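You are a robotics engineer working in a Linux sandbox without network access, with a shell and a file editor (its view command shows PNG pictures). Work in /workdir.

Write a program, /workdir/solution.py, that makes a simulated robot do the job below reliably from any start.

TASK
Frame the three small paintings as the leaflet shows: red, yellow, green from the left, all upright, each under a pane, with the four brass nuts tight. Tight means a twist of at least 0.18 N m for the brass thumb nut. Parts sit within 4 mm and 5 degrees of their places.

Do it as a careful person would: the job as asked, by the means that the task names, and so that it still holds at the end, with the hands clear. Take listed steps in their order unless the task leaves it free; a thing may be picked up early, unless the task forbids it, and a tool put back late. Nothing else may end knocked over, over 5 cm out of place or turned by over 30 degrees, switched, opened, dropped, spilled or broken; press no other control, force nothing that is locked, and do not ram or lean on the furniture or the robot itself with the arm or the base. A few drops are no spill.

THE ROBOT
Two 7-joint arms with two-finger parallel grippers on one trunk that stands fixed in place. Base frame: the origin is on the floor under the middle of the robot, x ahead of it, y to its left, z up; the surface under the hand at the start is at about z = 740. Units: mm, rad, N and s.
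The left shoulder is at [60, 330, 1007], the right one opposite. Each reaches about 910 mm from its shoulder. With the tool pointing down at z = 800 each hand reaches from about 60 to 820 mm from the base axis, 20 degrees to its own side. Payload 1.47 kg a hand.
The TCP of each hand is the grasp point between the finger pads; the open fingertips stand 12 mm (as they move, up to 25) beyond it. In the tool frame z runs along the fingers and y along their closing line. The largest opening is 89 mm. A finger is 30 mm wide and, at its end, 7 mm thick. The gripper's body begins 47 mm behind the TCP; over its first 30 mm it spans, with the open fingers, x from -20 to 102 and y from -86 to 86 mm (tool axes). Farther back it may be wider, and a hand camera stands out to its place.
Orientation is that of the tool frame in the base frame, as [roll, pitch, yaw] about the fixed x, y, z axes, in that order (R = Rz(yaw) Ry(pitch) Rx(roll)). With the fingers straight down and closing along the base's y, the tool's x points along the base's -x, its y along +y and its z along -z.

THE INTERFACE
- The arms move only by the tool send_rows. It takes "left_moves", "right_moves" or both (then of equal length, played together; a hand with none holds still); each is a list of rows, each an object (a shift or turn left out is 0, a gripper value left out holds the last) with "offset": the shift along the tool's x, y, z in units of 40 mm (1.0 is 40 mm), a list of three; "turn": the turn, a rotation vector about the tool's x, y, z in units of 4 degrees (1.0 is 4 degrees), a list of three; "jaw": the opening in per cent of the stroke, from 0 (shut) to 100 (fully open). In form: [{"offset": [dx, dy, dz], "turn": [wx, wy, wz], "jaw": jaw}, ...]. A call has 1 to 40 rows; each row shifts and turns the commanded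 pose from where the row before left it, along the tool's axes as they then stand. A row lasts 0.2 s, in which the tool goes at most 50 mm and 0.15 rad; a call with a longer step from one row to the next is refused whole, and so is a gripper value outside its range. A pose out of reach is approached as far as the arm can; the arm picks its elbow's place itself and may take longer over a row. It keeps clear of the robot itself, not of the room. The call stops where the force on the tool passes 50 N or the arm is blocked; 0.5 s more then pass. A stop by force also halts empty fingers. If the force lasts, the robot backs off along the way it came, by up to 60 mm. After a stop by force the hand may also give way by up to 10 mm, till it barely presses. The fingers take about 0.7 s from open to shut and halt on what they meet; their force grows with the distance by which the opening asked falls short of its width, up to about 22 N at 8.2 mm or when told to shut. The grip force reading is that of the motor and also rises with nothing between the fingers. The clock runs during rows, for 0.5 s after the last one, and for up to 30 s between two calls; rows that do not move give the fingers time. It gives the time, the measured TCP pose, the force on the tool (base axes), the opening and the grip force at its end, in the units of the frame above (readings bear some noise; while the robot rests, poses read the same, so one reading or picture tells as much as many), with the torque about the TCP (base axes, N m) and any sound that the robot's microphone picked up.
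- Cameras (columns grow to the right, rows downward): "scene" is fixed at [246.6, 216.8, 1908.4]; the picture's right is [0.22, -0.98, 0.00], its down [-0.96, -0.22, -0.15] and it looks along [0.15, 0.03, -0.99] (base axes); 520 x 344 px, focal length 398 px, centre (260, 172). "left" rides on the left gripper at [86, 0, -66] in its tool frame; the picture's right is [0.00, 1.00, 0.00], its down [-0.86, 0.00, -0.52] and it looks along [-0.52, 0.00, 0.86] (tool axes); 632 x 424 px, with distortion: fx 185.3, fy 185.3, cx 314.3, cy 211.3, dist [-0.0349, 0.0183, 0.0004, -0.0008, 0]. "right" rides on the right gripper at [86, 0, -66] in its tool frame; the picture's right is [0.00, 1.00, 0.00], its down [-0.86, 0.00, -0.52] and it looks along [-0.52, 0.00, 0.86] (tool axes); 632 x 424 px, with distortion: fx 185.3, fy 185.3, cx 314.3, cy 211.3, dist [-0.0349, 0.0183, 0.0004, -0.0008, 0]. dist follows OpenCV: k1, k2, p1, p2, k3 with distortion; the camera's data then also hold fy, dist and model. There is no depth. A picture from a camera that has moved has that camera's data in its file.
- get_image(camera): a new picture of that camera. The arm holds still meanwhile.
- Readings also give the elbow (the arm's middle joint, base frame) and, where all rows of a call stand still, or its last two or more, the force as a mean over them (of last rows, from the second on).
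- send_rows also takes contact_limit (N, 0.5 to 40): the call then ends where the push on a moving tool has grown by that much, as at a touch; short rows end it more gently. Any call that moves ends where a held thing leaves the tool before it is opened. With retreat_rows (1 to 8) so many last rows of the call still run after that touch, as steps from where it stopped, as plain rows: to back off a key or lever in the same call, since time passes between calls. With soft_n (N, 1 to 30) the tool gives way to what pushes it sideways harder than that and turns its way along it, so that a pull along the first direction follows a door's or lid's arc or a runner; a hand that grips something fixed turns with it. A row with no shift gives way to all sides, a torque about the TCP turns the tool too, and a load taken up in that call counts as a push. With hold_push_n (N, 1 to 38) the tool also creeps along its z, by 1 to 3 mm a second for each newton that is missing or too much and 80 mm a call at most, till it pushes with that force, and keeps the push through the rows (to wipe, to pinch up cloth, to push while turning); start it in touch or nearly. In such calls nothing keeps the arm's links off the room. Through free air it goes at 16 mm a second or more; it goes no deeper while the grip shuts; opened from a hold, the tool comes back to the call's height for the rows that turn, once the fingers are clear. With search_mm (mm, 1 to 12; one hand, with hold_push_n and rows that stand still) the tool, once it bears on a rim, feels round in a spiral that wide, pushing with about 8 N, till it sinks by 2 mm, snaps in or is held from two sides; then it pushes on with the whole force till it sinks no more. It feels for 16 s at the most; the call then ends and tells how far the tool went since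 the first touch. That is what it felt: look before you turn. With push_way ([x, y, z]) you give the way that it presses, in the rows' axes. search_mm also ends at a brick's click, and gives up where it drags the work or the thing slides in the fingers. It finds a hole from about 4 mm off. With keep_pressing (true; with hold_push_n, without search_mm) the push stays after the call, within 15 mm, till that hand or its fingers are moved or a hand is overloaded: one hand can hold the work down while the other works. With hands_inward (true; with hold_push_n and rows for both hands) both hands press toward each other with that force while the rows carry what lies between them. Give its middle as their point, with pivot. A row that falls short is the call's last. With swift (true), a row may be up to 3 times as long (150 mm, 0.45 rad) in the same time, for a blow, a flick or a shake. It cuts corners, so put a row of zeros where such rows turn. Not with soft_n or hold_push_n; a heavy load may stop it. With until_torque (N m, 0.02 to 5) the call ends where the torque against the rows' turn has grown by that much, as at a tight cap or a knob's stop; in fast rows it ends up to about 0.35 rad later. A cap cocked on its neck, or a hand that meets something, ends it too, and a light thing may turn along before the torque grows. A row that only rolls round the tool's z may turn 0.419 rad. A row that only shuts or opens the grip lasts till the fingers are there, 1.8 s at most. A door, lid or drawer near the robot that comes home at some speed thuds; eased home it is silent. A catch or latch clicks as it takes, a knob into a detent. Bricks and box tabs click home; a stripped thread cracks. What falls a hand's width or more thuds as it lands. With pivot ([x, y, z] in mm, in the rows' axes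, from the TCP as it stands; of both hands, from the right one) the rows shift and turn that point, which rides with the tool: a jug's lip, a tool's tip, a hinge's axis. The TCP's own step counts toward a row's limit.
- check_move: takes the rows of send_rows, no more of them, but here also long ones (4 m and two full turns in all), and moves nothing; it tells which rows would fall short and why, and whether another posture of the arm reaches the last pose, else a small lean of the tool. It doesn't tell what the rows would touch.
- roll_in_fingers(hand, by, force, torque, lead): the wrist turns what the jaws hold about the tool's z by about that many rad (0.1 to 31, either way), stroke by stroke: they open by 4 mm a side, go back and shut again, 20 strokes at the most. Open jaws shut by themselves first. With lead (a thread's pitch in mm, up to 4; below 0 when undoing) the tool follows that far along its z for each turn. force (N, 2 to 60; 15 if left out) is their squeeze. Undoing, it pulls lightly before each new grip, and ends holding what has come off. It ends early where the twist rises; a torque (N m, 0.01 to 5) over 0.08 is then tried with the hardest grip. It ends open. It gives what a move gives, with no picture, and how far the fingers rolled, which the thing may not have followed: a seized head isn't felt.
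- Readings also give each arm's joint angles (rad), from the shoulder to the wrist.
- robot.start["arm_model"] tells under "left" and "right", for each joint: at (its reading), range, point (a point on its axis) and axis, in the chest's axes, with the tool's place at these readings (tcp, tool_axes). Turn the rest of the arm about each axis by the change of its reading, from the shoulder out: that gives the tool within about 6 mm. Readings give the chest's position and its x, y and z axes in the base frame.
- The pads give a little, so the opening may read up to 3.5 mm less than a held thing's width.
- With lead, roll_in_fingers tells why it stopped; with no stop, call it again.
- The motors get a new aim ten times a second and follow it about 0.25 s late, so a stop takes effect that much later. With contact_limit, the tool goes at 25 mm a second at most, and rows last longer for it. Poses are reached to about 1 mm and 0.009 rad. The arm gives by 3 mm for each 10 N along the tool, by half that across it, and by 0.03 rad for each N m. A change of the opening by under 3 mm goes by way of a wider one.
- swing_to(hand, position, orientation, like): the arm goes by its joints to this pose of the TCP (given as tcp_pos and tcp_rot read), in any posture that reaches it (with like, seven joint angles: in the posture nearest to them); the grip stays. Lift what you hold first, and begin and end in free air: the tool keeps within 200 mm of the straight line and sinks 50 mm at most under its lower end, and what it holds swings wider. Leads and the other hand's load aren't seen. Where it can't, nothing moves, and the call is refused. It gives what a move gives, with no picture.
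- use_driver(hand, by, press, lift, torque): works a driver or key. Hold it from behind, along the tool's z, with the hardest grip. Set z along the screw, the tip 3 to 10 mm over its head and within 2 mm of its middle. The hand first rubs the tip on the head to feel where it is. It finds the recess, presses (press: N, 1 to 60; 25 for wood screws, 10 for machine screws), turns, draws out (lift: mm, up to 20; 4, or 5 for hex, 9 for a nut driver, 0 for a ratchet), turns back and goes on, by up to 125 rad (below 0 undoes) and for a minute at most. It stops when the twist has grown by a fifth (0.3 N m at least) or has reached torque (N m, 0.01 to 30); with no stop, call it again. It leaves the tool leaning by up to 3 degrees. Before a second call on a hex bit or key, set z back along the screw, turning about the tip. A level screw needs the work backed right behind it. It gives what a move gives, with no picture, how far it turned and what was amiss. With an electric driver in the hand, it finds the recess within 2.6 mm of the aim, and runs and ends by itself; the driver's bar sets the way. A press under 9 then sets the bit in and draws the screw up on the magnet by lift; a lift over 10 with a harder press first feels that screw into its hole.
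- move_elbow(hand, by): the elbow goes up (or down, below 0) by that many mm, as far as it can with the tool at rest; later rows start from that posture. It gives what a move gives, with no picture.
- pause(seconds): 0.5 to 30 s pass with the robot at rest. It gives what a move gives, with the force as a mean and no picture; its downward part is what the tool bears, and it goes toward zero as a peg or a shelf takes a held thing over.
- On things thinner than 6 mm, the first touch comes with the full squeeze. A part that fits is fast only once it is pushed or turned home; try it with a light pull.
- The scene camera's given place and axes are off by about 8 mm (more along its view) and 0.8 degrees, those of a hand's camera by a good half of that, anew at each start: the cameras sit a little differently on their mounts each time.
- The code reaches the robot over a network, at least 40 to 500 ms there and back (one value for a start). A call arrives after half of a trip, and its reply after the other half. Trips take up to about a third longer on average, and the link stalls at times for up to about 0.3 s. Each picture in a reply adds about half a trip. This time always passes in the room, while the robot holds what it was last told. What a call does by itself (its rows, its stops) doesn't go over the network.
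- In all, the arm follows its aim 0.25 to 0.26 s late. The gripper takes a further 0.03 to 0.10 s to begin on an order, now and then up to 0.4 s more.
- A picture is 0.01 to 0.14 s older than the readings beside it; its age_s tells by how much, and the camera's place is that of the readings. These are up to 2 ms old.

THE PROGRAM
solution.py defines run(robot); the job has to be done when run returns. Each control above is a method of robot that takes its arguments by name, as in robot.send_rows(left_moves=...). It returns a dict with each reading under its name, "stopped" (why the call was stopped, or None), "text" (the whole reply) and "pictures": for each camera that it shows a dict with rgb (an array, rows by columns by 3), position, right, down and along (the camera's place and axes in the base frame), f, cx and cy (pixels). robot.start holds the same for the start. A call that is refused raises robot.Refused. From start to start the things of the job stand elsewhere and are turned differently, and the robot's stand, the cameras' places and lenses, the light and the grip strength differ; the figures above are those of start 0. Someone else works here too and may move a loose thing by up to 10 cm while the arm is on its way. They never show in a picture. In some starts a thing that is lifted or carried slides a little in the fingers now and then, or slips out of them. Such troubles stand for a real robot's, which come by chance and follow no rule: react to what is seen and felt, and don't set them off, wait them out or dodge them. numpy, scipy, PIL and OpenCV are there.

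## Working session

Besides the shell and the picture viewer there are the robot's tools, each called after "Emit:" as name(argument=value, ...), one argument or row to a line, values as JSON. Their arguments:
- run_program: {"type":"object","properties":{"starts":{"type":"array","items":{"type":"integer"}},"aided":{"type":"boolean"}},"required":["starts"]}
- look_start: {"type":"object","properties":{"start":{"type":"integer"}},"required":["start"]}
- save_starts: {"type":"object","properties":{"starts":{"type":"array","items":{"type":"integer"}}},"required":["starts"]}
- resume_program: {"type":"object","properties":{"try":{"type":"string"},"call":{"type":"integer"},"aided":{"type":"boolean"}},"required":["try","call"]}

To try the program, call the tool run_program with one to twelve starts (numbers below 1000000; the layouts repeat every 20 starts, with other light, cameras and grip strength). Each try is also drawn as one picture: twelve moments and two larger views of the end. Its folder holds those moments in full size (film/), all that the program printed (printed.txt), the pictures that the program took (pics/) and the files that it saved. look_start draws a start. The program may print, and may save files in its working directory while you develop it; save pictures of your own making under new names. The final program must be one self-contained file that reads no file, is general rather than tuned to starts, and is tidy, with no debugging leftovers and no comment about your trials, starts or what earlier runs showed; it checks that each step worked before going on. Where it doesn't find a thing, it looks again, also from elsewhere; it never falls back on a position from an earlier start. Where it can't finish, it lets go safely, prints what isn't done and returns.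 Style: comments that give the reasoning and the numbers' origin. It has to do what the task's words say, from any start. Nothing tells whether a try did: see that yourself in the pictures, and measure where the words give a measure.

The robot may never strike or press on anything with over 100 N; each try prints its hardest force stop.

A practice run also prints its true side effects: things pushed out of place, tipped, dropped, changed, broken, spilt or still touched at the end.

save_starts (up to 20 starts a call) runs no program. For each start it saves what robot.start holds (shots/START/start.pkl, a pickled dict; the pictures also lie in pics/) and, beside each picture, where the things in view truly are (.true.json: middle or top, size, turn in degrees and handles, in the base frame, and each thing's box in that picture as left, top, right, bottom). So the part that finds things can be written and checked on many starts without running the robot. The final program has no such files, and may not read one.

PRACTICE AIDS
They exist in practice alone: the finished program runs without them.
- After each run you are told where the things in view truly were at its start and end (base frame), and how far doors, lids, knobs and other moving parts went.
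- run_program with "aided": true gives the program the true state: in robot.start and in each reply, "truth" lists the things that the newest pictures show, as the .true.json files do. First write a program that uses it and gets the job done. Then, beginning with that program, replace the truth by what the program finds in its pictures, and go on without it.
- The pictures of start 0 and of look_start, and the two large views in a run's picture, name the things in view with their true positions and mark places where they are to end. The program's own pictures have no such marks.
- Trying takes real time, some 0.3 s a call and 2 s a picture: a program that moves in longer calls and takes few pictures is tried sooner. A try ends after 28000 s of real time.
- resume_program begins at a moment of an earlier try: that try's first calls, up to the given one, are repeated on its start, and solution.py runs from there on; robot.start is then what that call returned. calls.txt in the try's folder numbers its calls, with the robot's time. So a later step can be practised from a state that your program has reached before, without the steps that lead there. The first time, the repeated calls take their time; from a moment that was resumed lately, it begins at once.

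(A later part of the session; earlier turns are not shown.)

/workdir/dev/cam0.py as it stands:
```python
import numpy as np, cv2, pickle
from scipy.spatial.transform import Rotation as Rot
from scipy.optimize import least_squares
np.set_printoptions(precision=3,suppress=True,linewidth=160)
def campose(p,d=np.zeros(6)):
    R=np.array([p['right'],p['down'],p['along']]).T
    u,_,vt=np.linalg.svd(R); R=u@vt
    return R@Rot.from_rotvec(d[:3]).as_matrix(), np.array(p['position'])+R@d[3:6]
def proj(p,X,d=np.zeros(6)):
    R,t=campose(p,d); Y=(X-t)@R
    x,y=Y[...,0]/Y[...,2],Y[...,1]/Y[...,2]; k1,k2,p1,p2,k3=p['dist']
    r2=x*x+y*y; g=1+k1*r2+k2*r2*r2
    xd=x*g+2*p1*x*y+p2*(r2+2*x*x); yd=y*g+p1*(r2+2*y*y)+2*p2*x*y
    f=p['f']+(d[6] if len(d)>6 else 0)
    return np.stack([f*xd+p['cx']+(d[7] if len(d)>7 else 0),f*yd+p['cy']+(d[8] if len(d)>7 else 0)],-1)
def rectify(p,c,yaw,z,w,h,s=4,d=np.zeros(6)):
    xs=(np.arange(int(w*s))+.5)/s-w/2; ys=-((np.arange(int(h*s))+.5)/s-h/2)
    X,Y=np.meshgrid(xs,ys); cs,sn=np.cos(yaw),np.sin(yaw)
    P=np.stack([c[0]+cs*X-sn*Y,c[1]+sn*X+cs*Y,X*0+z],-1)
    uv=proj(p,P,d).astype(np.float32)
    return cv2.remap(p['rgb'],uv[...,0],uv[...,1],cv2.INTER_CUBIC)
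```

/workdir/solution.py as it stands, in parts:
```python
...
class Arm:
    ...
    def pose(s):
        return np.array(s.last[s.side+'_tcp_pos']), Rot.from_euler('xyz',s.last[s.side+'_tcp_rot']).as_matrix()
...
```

View /workdir/view/t.png

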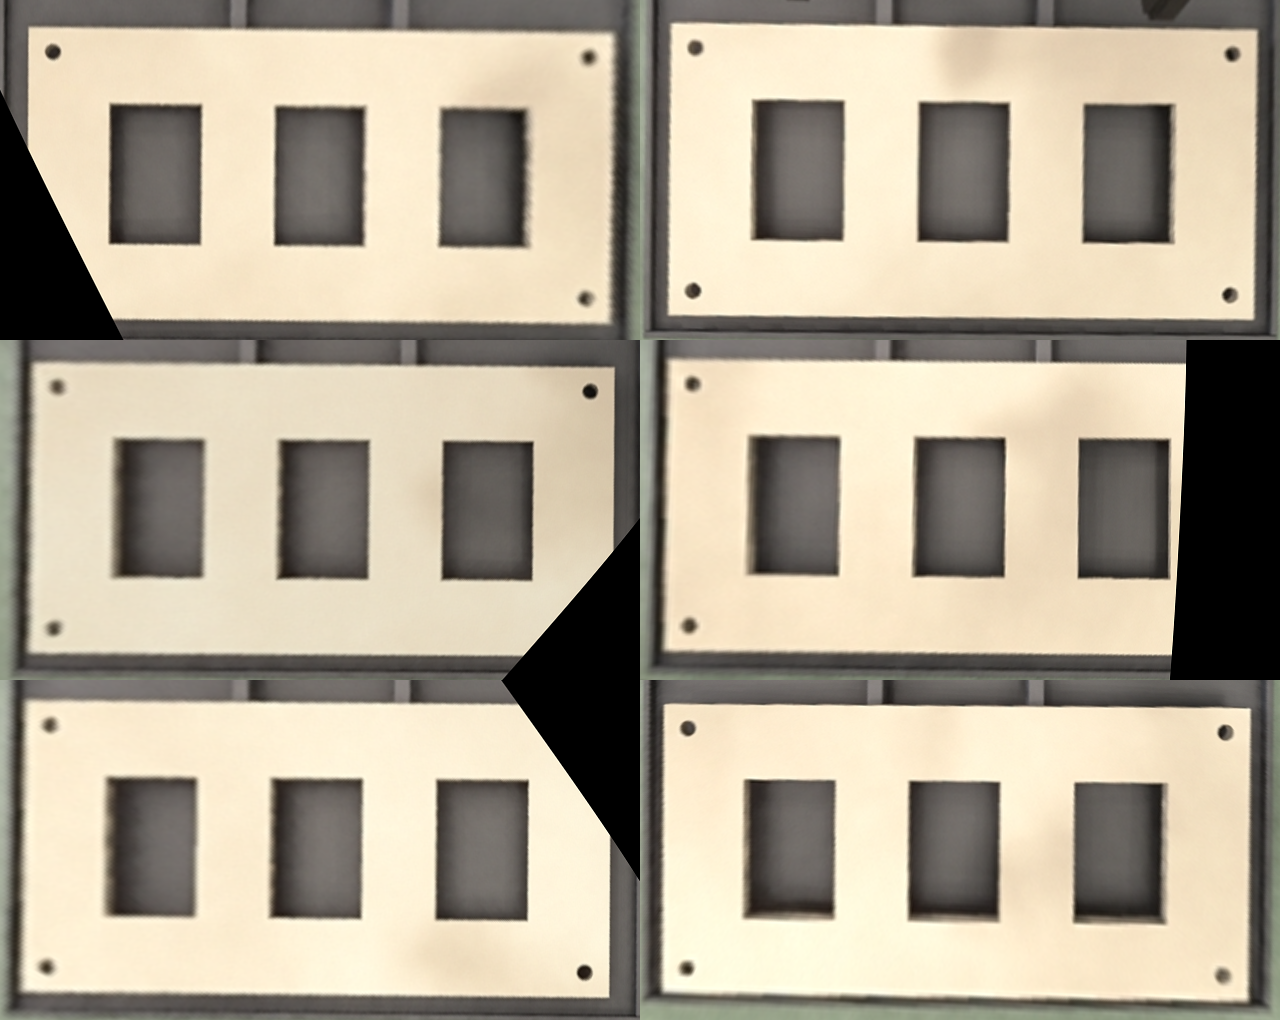

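```bash
cd /workdir; python3 - <<'E'
import sys; sys.path.insert(0,'dev')
from cam0 import *
S=pickle.load(open('runs/005_start0/shots.pkl','rb'))
for side in ('left','right'):
    A=[];b=[]
    for s in S:
        if s['side']!=side: continue
        R=Rot.from_euler('xyz',s['read'][side+'_tcp_rot']).as_matrix(); t=np.array(s['read'][side+'_tcp_pos'])
        Rc,tc=campose(s['pic'])
        A.append(np.hstack([R,np.eye(3)])); b.append(tc-t)
    x=np.linalg.lstsq(np.vstack(A),np.hstack(b),rcond=None)[0]
    print(side,x,(np.vstack(A)@x-np.hstack(b)).reshape(-1,3).std(0))
for s in range(20):
    d=pickle.load(open(f'shots/{s}/start.pkl','rb'))
    o=[]
    for side in('left','right'):
        R=Rot.from_euler('xyz',d[side+'_tcp_rot']).as_matrix(); t=np.array(d[side+'_tcp_pos'])
        Rc,tc=campose(d['pictures'][side])
        o+= [tc-t-R@np.array([86.4,0,-66.4]), np.array(d['arm_model'][side]['tcp'])+d['chest position']-t]
    print(s,*o)
E
```

```text
left [ 86.448  -0.003 -66.403  -0.684  -1.032   0.061] [0.13  0.158 0.171]
right [ 86.397   0.016 -65.851   0.174   0.367   0.52 ] [0.189 0.162 0.184]
0 [-1.1   -0.938  0.1  ] [-0.1 -0.3  0. ] [-0.4    0.276 -0.1  ] [-0.4 -0.2 -0.1]
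1 [1.4   0.124 0.2  ] [ 0.1 -0.2  0.1] [-0.4    0.076  0.2  ] [-0.1 -0.2  0.2]
2 [0.7   1.175 0.   ] [ 0.2  0.3 -0.1] [-0.3   -0.422  0.1  ] [-0.2  0.   0. ]
3 [0.6   1.075 0.3  ] [ 0.  -0.3  0.1] [-0.2   -0.308 -0.1  ] [-0.2 -0.4 -0.1]
4 [-0.3    0.822 -0.2  ] [ 0.1 -0.2  0. ] [ 0.333 -0.476 -0.127] [ 0.  -0.3  0.1]
5 [ 1.1   -0.323 -0.1  ] [ 0.1 -0.2 -0.1] [-0.3   -0.125 -0.2  ] [ 0.2 -0.2 -0.1]
6 [-0.3   -1.304  0.2  ] [ 0.1 -0.1  0.1] [-0.134  0.496 -0.114] [-0.1  0.   0. ]
7 [-1.1    0.191 -0.1  ] [ 0.1 -0.1 -0.1] [ 0.2    0.009 -0.1  ] [ 0.1 -0.2 -0.1]
8 [ 0.2   -0.624  0.3  ] [-0.1  0.1  0.3] [-0.5    0.108 -0.2  ] [-0.5 -0.3  0. ]
9 [0.4   1.338 0.1  ] [ 0.  -0.1  0. ] [ 0.033 -0.512  0.073] [-0.2 -0.3  0.1]
10 [-0.9    1.011  0.   ] [-0.1 -0.1  0. ] [ 0.533 -0.004 -0.127] [-0.2 -0.2 -0.1]
11 [0.3   0.822 0.1  ] [-0.1  0.   0.1] [ 0.1   -0.422 -0.3  ] [-0.3 -0.3  0.1]
12 [-0.5    0.476  0.1  ] [-0.1  0.  -0.1] [ 0.2   -0.012  0.1  ] [-0.1  0.   0. ]
13 [-1.1   -0.488  0.2  ] [ 0.1 -0.2  0.1] [0.333 0.491 0.373] [ 0.  -0.3  0.2]
14 [ 0.2   -0.896  0.   ] [0.1 0.  0.1] [-0.2    0.012  0.   ] [-0.2 -0.1  0.1]
15 [-0.3    1.378  0.1  ] [ 0.2 -0.1 -0.1] [ 0.3   -0.796 -0.2  ] [ 0.1 -0.3 -0.1]
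16 [-0.6    0.978  0.2  ] [ 0.2 -0.3 -0.1] [ 0.3   -0.009  0.1  ] [ 0.  -0.2  0.2]
17 [-1.3   -0.509  0.3  ] [ 0.  -0.3  0. ] [0.533 0.175 0.073] [-0.  -0.3  0. ]
18 [-1.8   -1.162 -0.2  ] [-0.1 -0.2  0. ] [0.333 0.304 0.073] [-0.1 -0.3  0.1]
19 [0.9   0.678 0.1  ] [ 0.1  0.1 -0.2] [-0.267 -0.188  0.073] [-0.2 -0.   0. ]
```

```bash
cd /workdir
cat > dev/geo1.py <<'E'
import sys; sys.path.insert(0,'dev')
from cam0 import *
from scipy.ndimage import map_coordinates
S=pickle.load(open('runs/005_start0/shots.pkl','rb'))
def rect_pts(cx,cy,w,h,z,sign,step=3):
    P=[];N=[]
    for nx,ny in((1,0),(-1,0),(0,1),(0,-1)):
        L=h if nx else w
        ts=np.linspace(-L/2+3,L/2-3,max(2,int(L/step)))
        for t in ts:
            P.append([cx+nx*w/2+(0 if nx else t),cy+ny*h/2+(t if nx else 0),z]); N.append([sign*nx,sign*ny,0])
    return np.array(P),np.array(N,float)
def toworld(P,pose):
    R=Rot.from_euler('z',pose[3]).as_matrix(); return P@R.T+pose[:3],R
def measure(pic,X,N,d,r,gam=1.0):
    uv=proj(pic,X,d); T=np.cross(N,[0,0,1]); t=proj(pic,X+T*.5,d)-uv; t/=np.linalg.norm(t,axis=1)[:,None]
    n=np.c_[t[:,1],-t[:,0]]; o=proj(pic,X+N*.5,d)-uv; n*=np.sign((n*o).sum(1))[:,None]
    s=np.arange(-r-2,r+2.01,.25)
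    g=((pic['rgb'].astype(float)/255)**gam).mean(2)*255
    pr=0
    for k in(-1,0,1):
        q=uv[:,None]+n[:,None]*s[None,:,None]+k*t[:,None]
        pr=pr+map_coordinates(g,[q[...,1],q[...,0]],order=3,mode='nearest')/3
    e=pr[:,:-6]-pr[:,6:]; ss=s[3:-3]
    i=np.clip(e.argmax(1),2,len(ss)-3); a=np.arange(len(i))
    y0,y1,y2=e[a,i-2],e[a,i],e[a,i+2]
    off=ss[i]+.5*np.clip((y0-y2)/(2*(y0-2*y1+y2)-1e-9),-1,1)
    ok=(y1>25)&(uv[:,0]>8)&(uv[:,0]<624)&(uv[:,1]>8)&(uv[:,1]<416)
    return uv+n*off[:,None],n,ok,pr,s
def mount(g):
    W,H,w,h,p=g
    parts=[rect_pts(0,0,290,144,0,1)]+[rect_pts(k*82,0,46,70,0,-1) for k in(-1,0,1)]
    P=np.vstack([a for a,b in parts]);N=np.vstack([b for a,b in parts])
    idx=np.concatenate([[i]*len(a) for i,(a,b) in enumerate(parts)])
    P=P.copy()
    o=idx==0
    P[o]+=N[o]*np.array([(W-290)/2,(H-144)/2,0]); P[~o]-=N[~o]*np.array([(w-46)/2,(h-70)/2,0]); P[~o,0]+=(idx[~o]-2)*(p-82)
    return P,N
for gam in(1.0,2.2):
  for mode in ('6','6+z','9+z'):
    x=np.r_[np.zeros(9),484,445,758,np.radians(2.5),0,46,70,82]
    pics=[s['pic'] for s in S[:21] if s['name'] in('mount','long')]
    def geo(x): return [290+x[13],144+x[13],*x[14:]]
    for r in(9,5,3,2,2):
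        P,N=mount(geo(x)); X,R=toworld(P,x[9:13]); Nw=N@R.T; M=[]
        for p in pics:
            c=campose(p,x[:6])[1]
            v=c-X; occl=((v*Nw).sum(1)/np.linalg.norm(v,axis=1))<0.02
            front=((X-c)@campose(p)[0][:,2])>50
            m,n,ok,_,_=measure(p,X,Nw,x[:9],r,gam); ok&=occl&front&(m[:,1]<245); M.append((m,n,ok))
        free=np.ones(len(x),bool)
        if mode!='9+z': free[6:9]=False
        if mode=='6': free[11]=False
        def res(y):
            z=x.copy(); z[free]=y
            P,N=mount(geo(z)); X,R=toworld(P,z[9:13])
            return np.concatenate([((proj(p,X[ok],z[:9])-m[ok])*n[ok]).sum(1) for p,(m,n,ok) in zip(pics,M)])
        o=least_squares(res,x[free],loss='cauchy',f_scale=max(.2,r/10),x_scale='jac'); x[free]=o.x
    print(gam,mode,'rot deg',np.degrees(x[:3]),'t',x[3:6],'f',x[6:9],'pose',x[9:12],np.degrees(x[12]).round(2),'geo',x[13:],'mad',(1.48*np.median(abs(o.fun))).round(3),len(o.fun))
E
python3 dev/geo1.py
```

```text
1.0 6 rot deg [-0.074 -0.204 -0.355] t [ 3.196 -0.753  1.799] f [0. 0. 0.] pose [483.554 444.007 758.   ] 2.73 geo [ 0.145 45.743 69.874 81.949] mad 0.119 1882
1.0 6+z rot deg [-0.074 -0.203 -0.355] t [ 3.193 -0.743  1.778] f [0. 0. 0.] pose [483.554 444.008 758.027] 2.73 geo [ 0.139 45.754 69.879 81.951] mad 0.119 1882
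1.0 9+z rot deg [-0.082 -0.204 -0.358] t [ 2.883 -0.89   1.361] f [ 0.666 -0.324 -0.084] pose [483.555 444.016 757.868] 2.75 geo [ 0.115 45.587 69.64  81.869] mad 0.102 1882
2.2 6 rot deg [-0.142 -0.206 -0.371] t [ 3.23  -0.927  1.717] f [0. 0. 0.] pose [483.558 444.019 758.   ] 2.74 geo [-0.311 46.179 70.176 81.945] mad 0.114 1884
2.2 6+z rot deg [-0.14 -0.21 -0.37] t [ 3.248 -0.975  1.825] f [0. 0. 0.] pose [483.555 444.011 757.854] 2.74 geo [-0.275 46.128 70.149 81.931] mad 0.113 1884
2.2 9+z rot deg [-0.066 -0.221 -0.36 ] t [ 2.918 -1.012  1.849] f [ 0.092 -0.365 -0.302] pose [483.555 444.023 757.749] 2.74 geo [-0.165 46.015 69.919 81.909] mad 0.093 1885
```

```bash
cd /workdir; cat > dev/geo2.py <<'E'
exec(open('dev/geo1.py').read().split('for gam in')[0])
def cal(pics,objs,gam,pp,freef=False,freez=False):
    x=np.r_[np.zeros(7),pp,pp,np.concatenate([o[1] for o in objs])]
    for r in(9,5,3,2,2):
        M=[]
        for k,(PN,_) in enumerate(objs):
          X,R=toworld(PN[0],x[9+4*k:13+4*k]); Nw=PN[1]@R.T
          for p in pics:
            c=campose(p,x[:6])[1]
            v=c-X; occl=((v*Nw).sum(1)/np.linalg.norm(v,axis=1))<0.02
            front=((X-c)@campose(p)[0][:,2])>50
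            m,n,ok,_,_=measure(p,X,Nw,x[:9],r,gam); ok&=occl&front&(m[:,1]<245); M.append((k,p,m,n,ok))
        free=np.ones(len(x),bool); free[6:9]=freef; free[11::4]=freez
        def res(y):
            z=x.copy(); z[free]=y
            return np.concatenate([((proj(p,toworld(objs[k][0][0][ok],z[9+4*k:13+4*k])[0],z[:9])-m[ok])*n[ok]).sum(1) for k,p,m,n,ok in M])
        o=least_squares(res,x[free],loss='cauchy',f_scale=max(.2,r/10),x_scale='jac'); x[free]=o.x
    y=x[9:].reshape(-1,4).copy(); y[:,3]=np.degrees(y[:,3])
    print(gam,pp,'rot deg',np.degrees(x[:3]),'t',x[3:6],'f',x[6:9],'pose',y.ravel(),'mad',(1.48*np.median(abs(o.fun))).round(3),len(o.fun))
    return x
pl=[s['pic'] for s in S[:21] if s['name'] in('mount','long')]
pr=[s['pic'] for s in S if s['name'] in('paint',)]
ol=[(mount([290,144,46,70,82]),[484,445,758,np.radians(2.5)])]
orr=[(rect_pts(0,0,52,76,0,1),[490,y,760,np.radians(-91)]) for y in(-33,-120,-207)]
if __name__=='__main__':
  for pp in (0,-.5):
    xl=cal(pl,ol,1.5,pp); cal(pl,ol,1.5,pp,freez=True)
    xr=cal(pr,orr,1.5,pp); cal(pr,orr,1.5,pp,freez=True)
  cal(pl,ol,1.5,pp,True); cal(pr,orr,1.5,pp,True)
  pickle.dump({'left':xl[:9],'right':xr[:9]},open('dev/cal0.pkl','wb'))
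  D={'left':xl[:9],'right':xr[:9]}
  ims=[rectify(S[i]['pic'],[493.5,168.5],np.radians(5),764,320,170,3,D['left']) for i in (12,13,15,16)]
  cv2.imwrite('view/t.png',np.vstack([np.hstack(ims[:2]),np.hstack(ims[2:4])])[:,:,::-1])
E
python3 dev/geo2.py
```

```text
1.5 0 rot deg [-0.1   -0.207 -0.367] t [ 3.23  -0.799  1.717] f [0. 0. 0.] pose [483.552 444.01  758.      2.741] mad 0.112 1884
1.5 0 rot deg [-0.101 -0.208 -0.367] t [ 3.233 -0.828  1.766] f [0. 0. 0.] pose [483.551 444.006 757.944   2.741] mad 0.111 1884
1.5 0 rot deg [0.142 0.235 0.059] t [-0.211 -4.544  3.512] f [0. 0. 0.] pose [ 491.332  -32.279  760.     -90.426  490.625 -118.995  760.     -90.462  489.942 -206.131  760.     -90.423] mad 0.146 987
1.5 0 rot deg [0.109 0.094 0.274] t [ 0.099 -4.455  2.985] f [0. 0. 0.] pose [ 491.684  -32.207  760.415  -90.696  490.609 -119.031  760.467  -90.734  489.495 -206.319  760.174  -90.666] mad 0.142 987
1.5 -0.5 rot deg [-0.006 -0.191 -0.347] t [ 2.652 -0.954  1.855] f [ 0.  -0.5 -0.5] pose [483.554 444.02  758.      2.75 ] mad 0.107 1885
1.5 -0.5 rot deg [-0.003 -0.192 -0.347] t [ 2.658 -0.983  1.928] f [ 0.  -0.5 -0.5] pose [483.546 444.013 757.917   2.75 ] mad 0.107 1885
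1.5 -0.5 rot deg [0.286 0.136 0.07 ] t [-0.364 -4.57   3.692] f [ 0.  -0.5 -0.5] pose [ 491.346  -32.244  760.     -90.4    490.633 -118.998  760.     -90.47   489.95  -206.096  760.     -90.501] mad 0.134 987
1.5 -0.5 rot deg [0.255 0.099 0.106] t [-0.255 -4.483  3.215] f [ 0.  -0.5 -0.5] pose [ 491.396  -32.137  760.391  -90.471  490.613 -119.037  760.446  -90.531  489.818 -206.277  760.215  -90.545] mad 0.122 987
1.5 -0.5 rot deg [-0.057 -0.193 -0.363] t [ 2.881 -0.878  1.672] f [ 0.129 -0.295 -0.242] pose [483.553 444.012 758.      2.754] mad 0.093 1885
1.5 -0.5 rot deg [0.036 0.2   0.105] t [-0.543 -4.563  2.109] f [ 1.626 -0.49   0.309] pose [ 491.38   -32.274  760.     -90.453  490.627 -118.999  760.     -90.485  489.909 -206.191  760.     -90.466] mad 0.116 987
```

View /workdir/view/t.png

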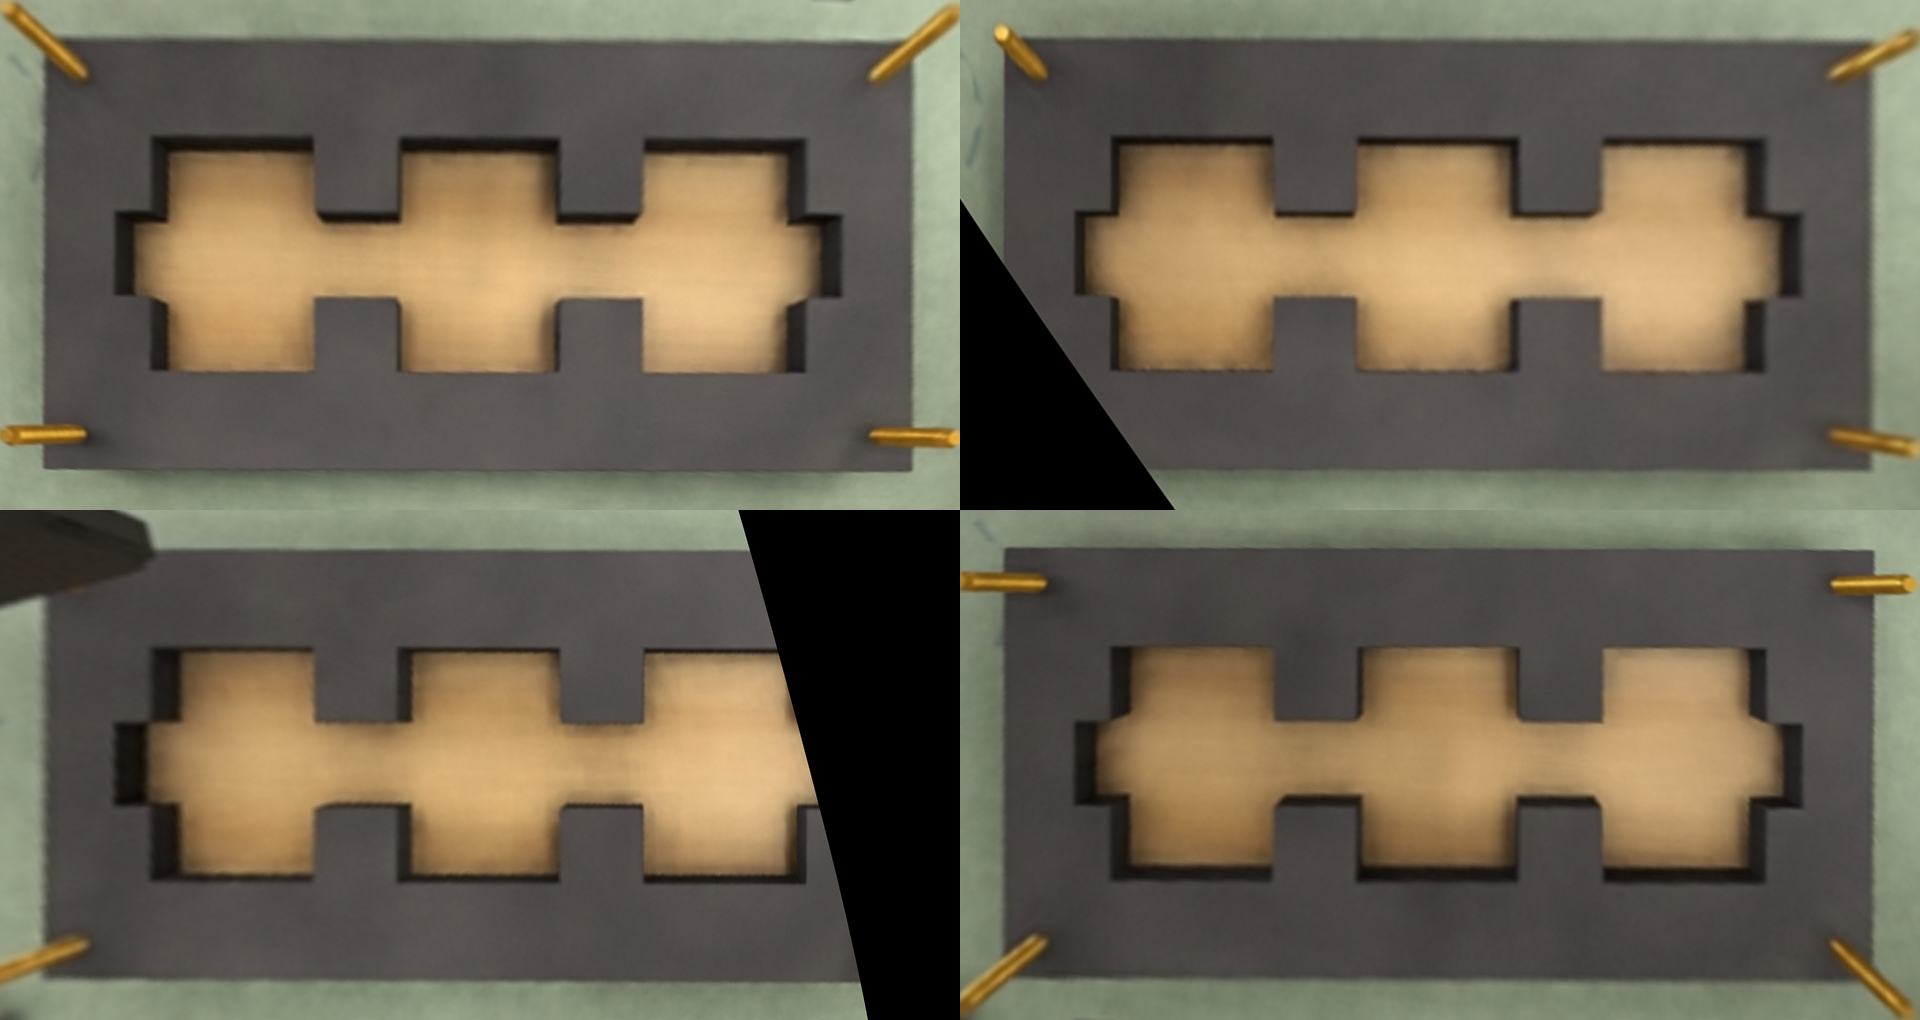

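```bash
cd /workdir; cat > dev/geo3.py <<'E'
exec(open('dev/geo1.py').read().split('for gam in')[0])
D=pickle.load(open('dev/cal0.pkl','rb'))
pics=[s['pic'] for s in S[12:17]]; d=D['left']
def model(g):
    W,H,w,h,p,cw,cl,zt,zf=g
    P=[];N=[];K=[]
    def seg(a,b,z,n,k,cnt):
        for t in np.linspace(.15,.85,cnt): P.append([*(np.array(a)*(1-t)+np.array(b)*t),z]); N.append([*n,0]); K.append(k)
    for sx in(-1,1):
        seg((sx*W/2,-H/2),(sx*W/2,H/2),zt,(-sx,0),0,20); seg((-W/2,sx*H/2),(W/2,sx*H/2),zt,(0,-sx),0,40)
    for z,k in((zt,1),(zf,2)):
      for s in(-1,1):
        for c in(-p,0,p):
            seg((c-w/2,s*h/2),(c+w/2,s*h/2),z,(0,s),k,10)
            for sx in(-1,1): seg((c+sx*w/2,s*cw/2),(c+sx*w/2,s*h/2),z,(sx,0),k,5)
        for sx in(-1,1): seg((sx*w/2,s*cw/2),(sx*(p-w/2),s*cw/2),z,(0,s),k,5)
        seg((s*cl/2,-cw/2),(s*cl/2,cw/2),z,(s,0),k,5)
    return np.array(P),np.array(N,float),np.array(K)
x=np.r_[493.5,168.3,np.radians(5),54,78,82,28,242,763.5,753]
for r in(3,2,2):
    P,N,K=model([290,144,*x[3:]]); X,R=toworld(P,np.r_[x[:2],0,x[2]]); Nw=N@R.T; M=[]
    for p in pics:
        v=campose(p,d)[1]-X; f=(v*Nw).sum(1)/np.linalg.norm(v,axis=1)
        m,n,ok,_,_=measure(p,X,Nw,d,r,1.5); ok&=np.where(K==2,f<-.15,f>0)&(m[:,1]<245); M.append((m,n,ok))
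    def res(z):
        X,R=toworld(model([290,144,*z[3:]])[0],np.r_[z[:2],0,z[2]])
        return np.concatenate([((proj(p,X[ok],d)-m[ok])*n[ok]).sum(1) for p,(m,n,ok) in zip(pics,M)])
    o=least_squares(res,x,loss='cauchy',f_scale=.2,x_scale='jac'); x=o.x
print(x,np.degrees(x[2]),1.48*np.median(abs(o.fun)))
def grid(im,s,step=10):
    im=im.copy(); h,w=im.shape[:2]
    for k in range(-30,31):
        cv2.line(im,(int(w/2+k*step*s),0),(int(w/2+k*step*s),8),(0,0,255),1); cv2.line(im,(0,int(h/2+k*step*s)),(8,int(h/2+k*step*s)),(0,0,255),1)
    return im
R=Rot.from_euler('z',x[2]).as_matrix()
rows=[]
for z in(764,790):
    row=[]
    for i,(sx,sy) in ((12,(-1,-1)),(12,(1,-1)),(13,(-1,1)),(16,(1,1)),(16,(-1,1)),(14,(1,-1))):
        c=np.r_[x[:2],0]+R@np.array([sx*133,sy*60,0])
        im=rectify(S[i]['pic'],c,x[2],z,30,30,10,d); cv2.circle(im,(150,150),25,(0,0,255),1); cv2.circle(im,(150,150),30,(0,255,255),1); row.append(im)
    rows.append(np.hstack(row))
row=[]
R=Rot.from_euler('z',2.75,degrees=True).as_matrix()
for i,(sx,sy) in ((0,(-1,1)),(1,(-1,-1)),(2,(1,1)),(4,(1,-1)),(5,(-1,1)),(5,(1,1))):
    c=np.r_[483.55,444.02,0]+R@np.array([sx*133,sy*60,0])
    im=rectify(S[i]['pic'],c,np.radians(2.75),758,30,30,10,d); cv2.circle(im,(150,150),40,(0,0,255),1); row.append(im)
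rows.append(np.hstack(row))
cv2.imwrite('view/t.png',np.vstack(rows)[:,:,::-1])
E
python3 dev/geo3.py
```

```text
[493.002 168.423   0.083  54.026  78.1    81.984  28.113 241.637 763.972 754.444] 4.742282574440867 0.14334613377521457
```

View /workdir/view/t.png

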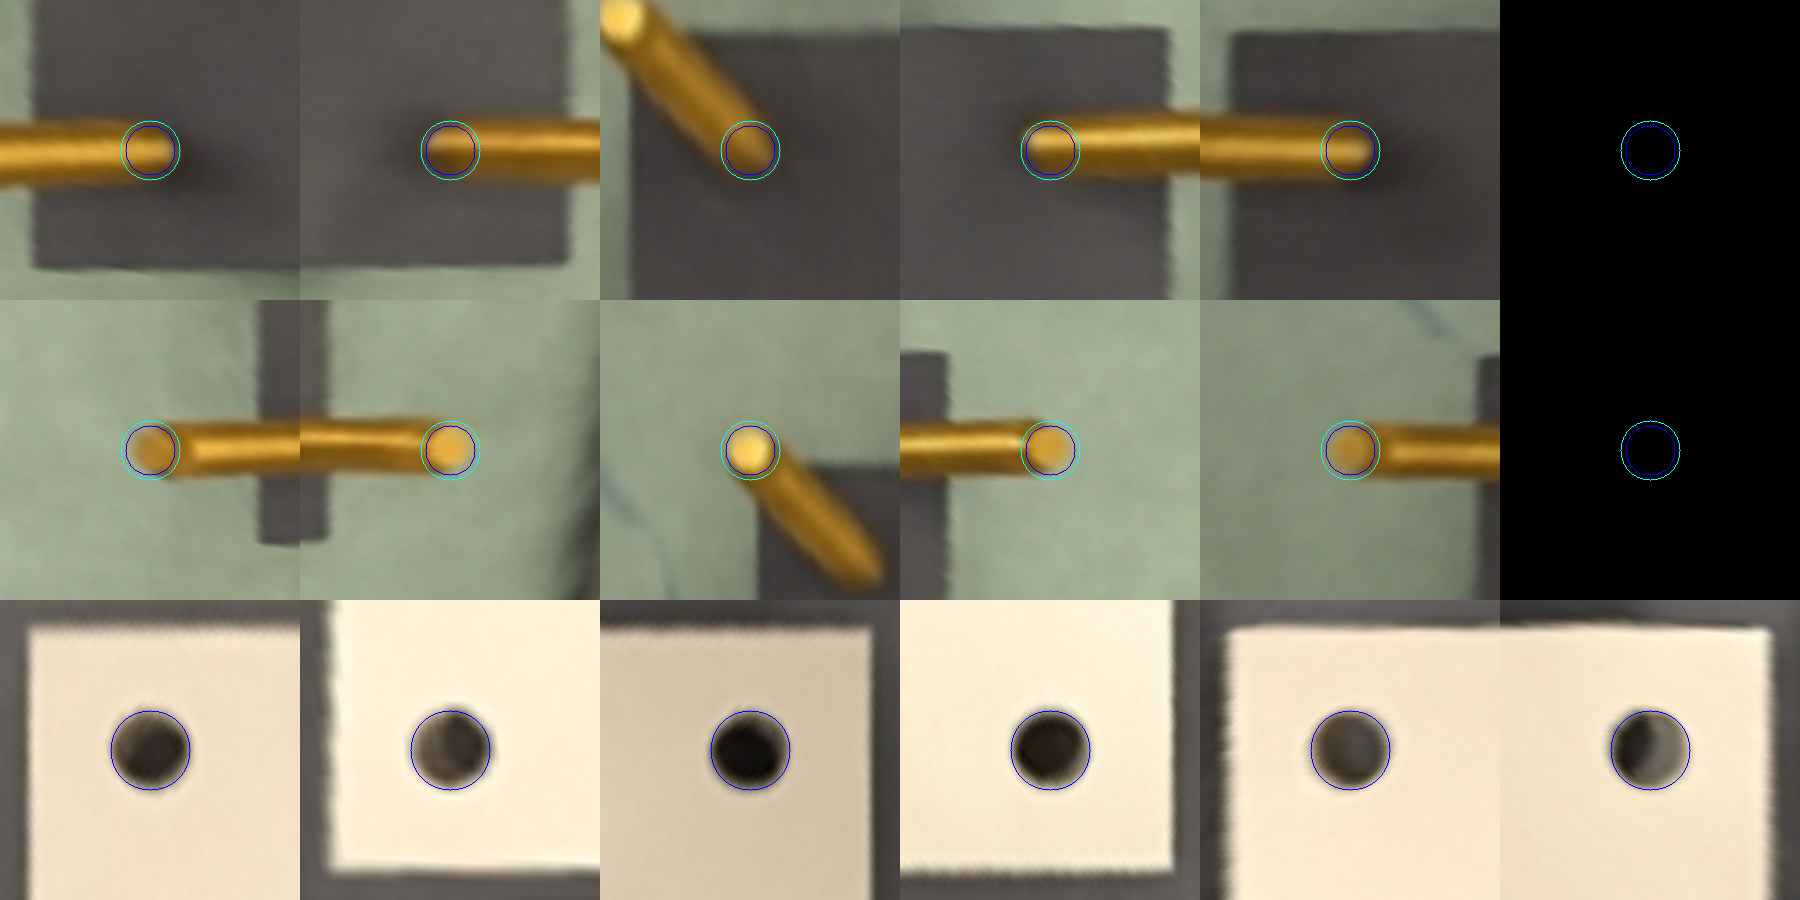

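```bash
cd /workdir
cat > dev/geo4.py <<'E'
exec(open('dev/geo1.py').read().split('for gam in')[0])
D=pickle.load(open('dev/cal0.pkl','rb'))
def R_(i,c,yaw,z,w,h,s): 
    return rectify(S[i]['pic'],c,np.radians(yaw),z,w,h,s,D[S[i]['side']])
def ticks(im,s):
    h,w=im.shape[:2]
    for k in range(-30,31):
        cv2.line(im,(int(w/2+k*10*s),0),(int(w/2+k*10*s),8+8*(k==0)),(0,0,255),1); cv2.line(im,(0,int(h/2+k*10*s)),(8+8*(k==0),int(h/2+k*10*s)),(0,0,255),1)
    return im
rows=[ticks(R_(i,[469.3,678],2,754,320,40,5),5) for i in(6,7,8)]
rows.append(np.hstack([ticks(R_(i,[396.3,-288.6],2,747,160,40,5),5) for i in(42,43)]))
rows.append(np.hstack([ticks(R_(i,[396.3,-288.6],2,754,160,40,5),5) for i in(42,43)]))
rows.append(np.hstack([ticks(R_(i,c,0,z,40,40,5),5) for i,c,z in((31,[401,-145],760),(32,[401,-145],760),(33,[411,-226],760),(34,[411,-226],760),(35,[361,-204],760),(36,[361,-204],760),(37,[293,-302],754),(38,[293,-302],754))]))
cv2.imwrite('view/t.png',np.vstack(rows)[:,:,::-1])
ims=[cv2.resize(S[i]['pic']['rgb'][::-1,::-1][0:300,160:480],None,fx=2,fy=2,interpolation=cv2.INTER_CUBIC) for i in(17,18,19,27,28,30)]
cv2.imwrite('view/t2.png',np.vstack([np.hstack(ims[:3]),np.hstack(ims[3:])])[:,:,::-1])
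E
python3 dev/geo4.py
```

```text
(no output)
```

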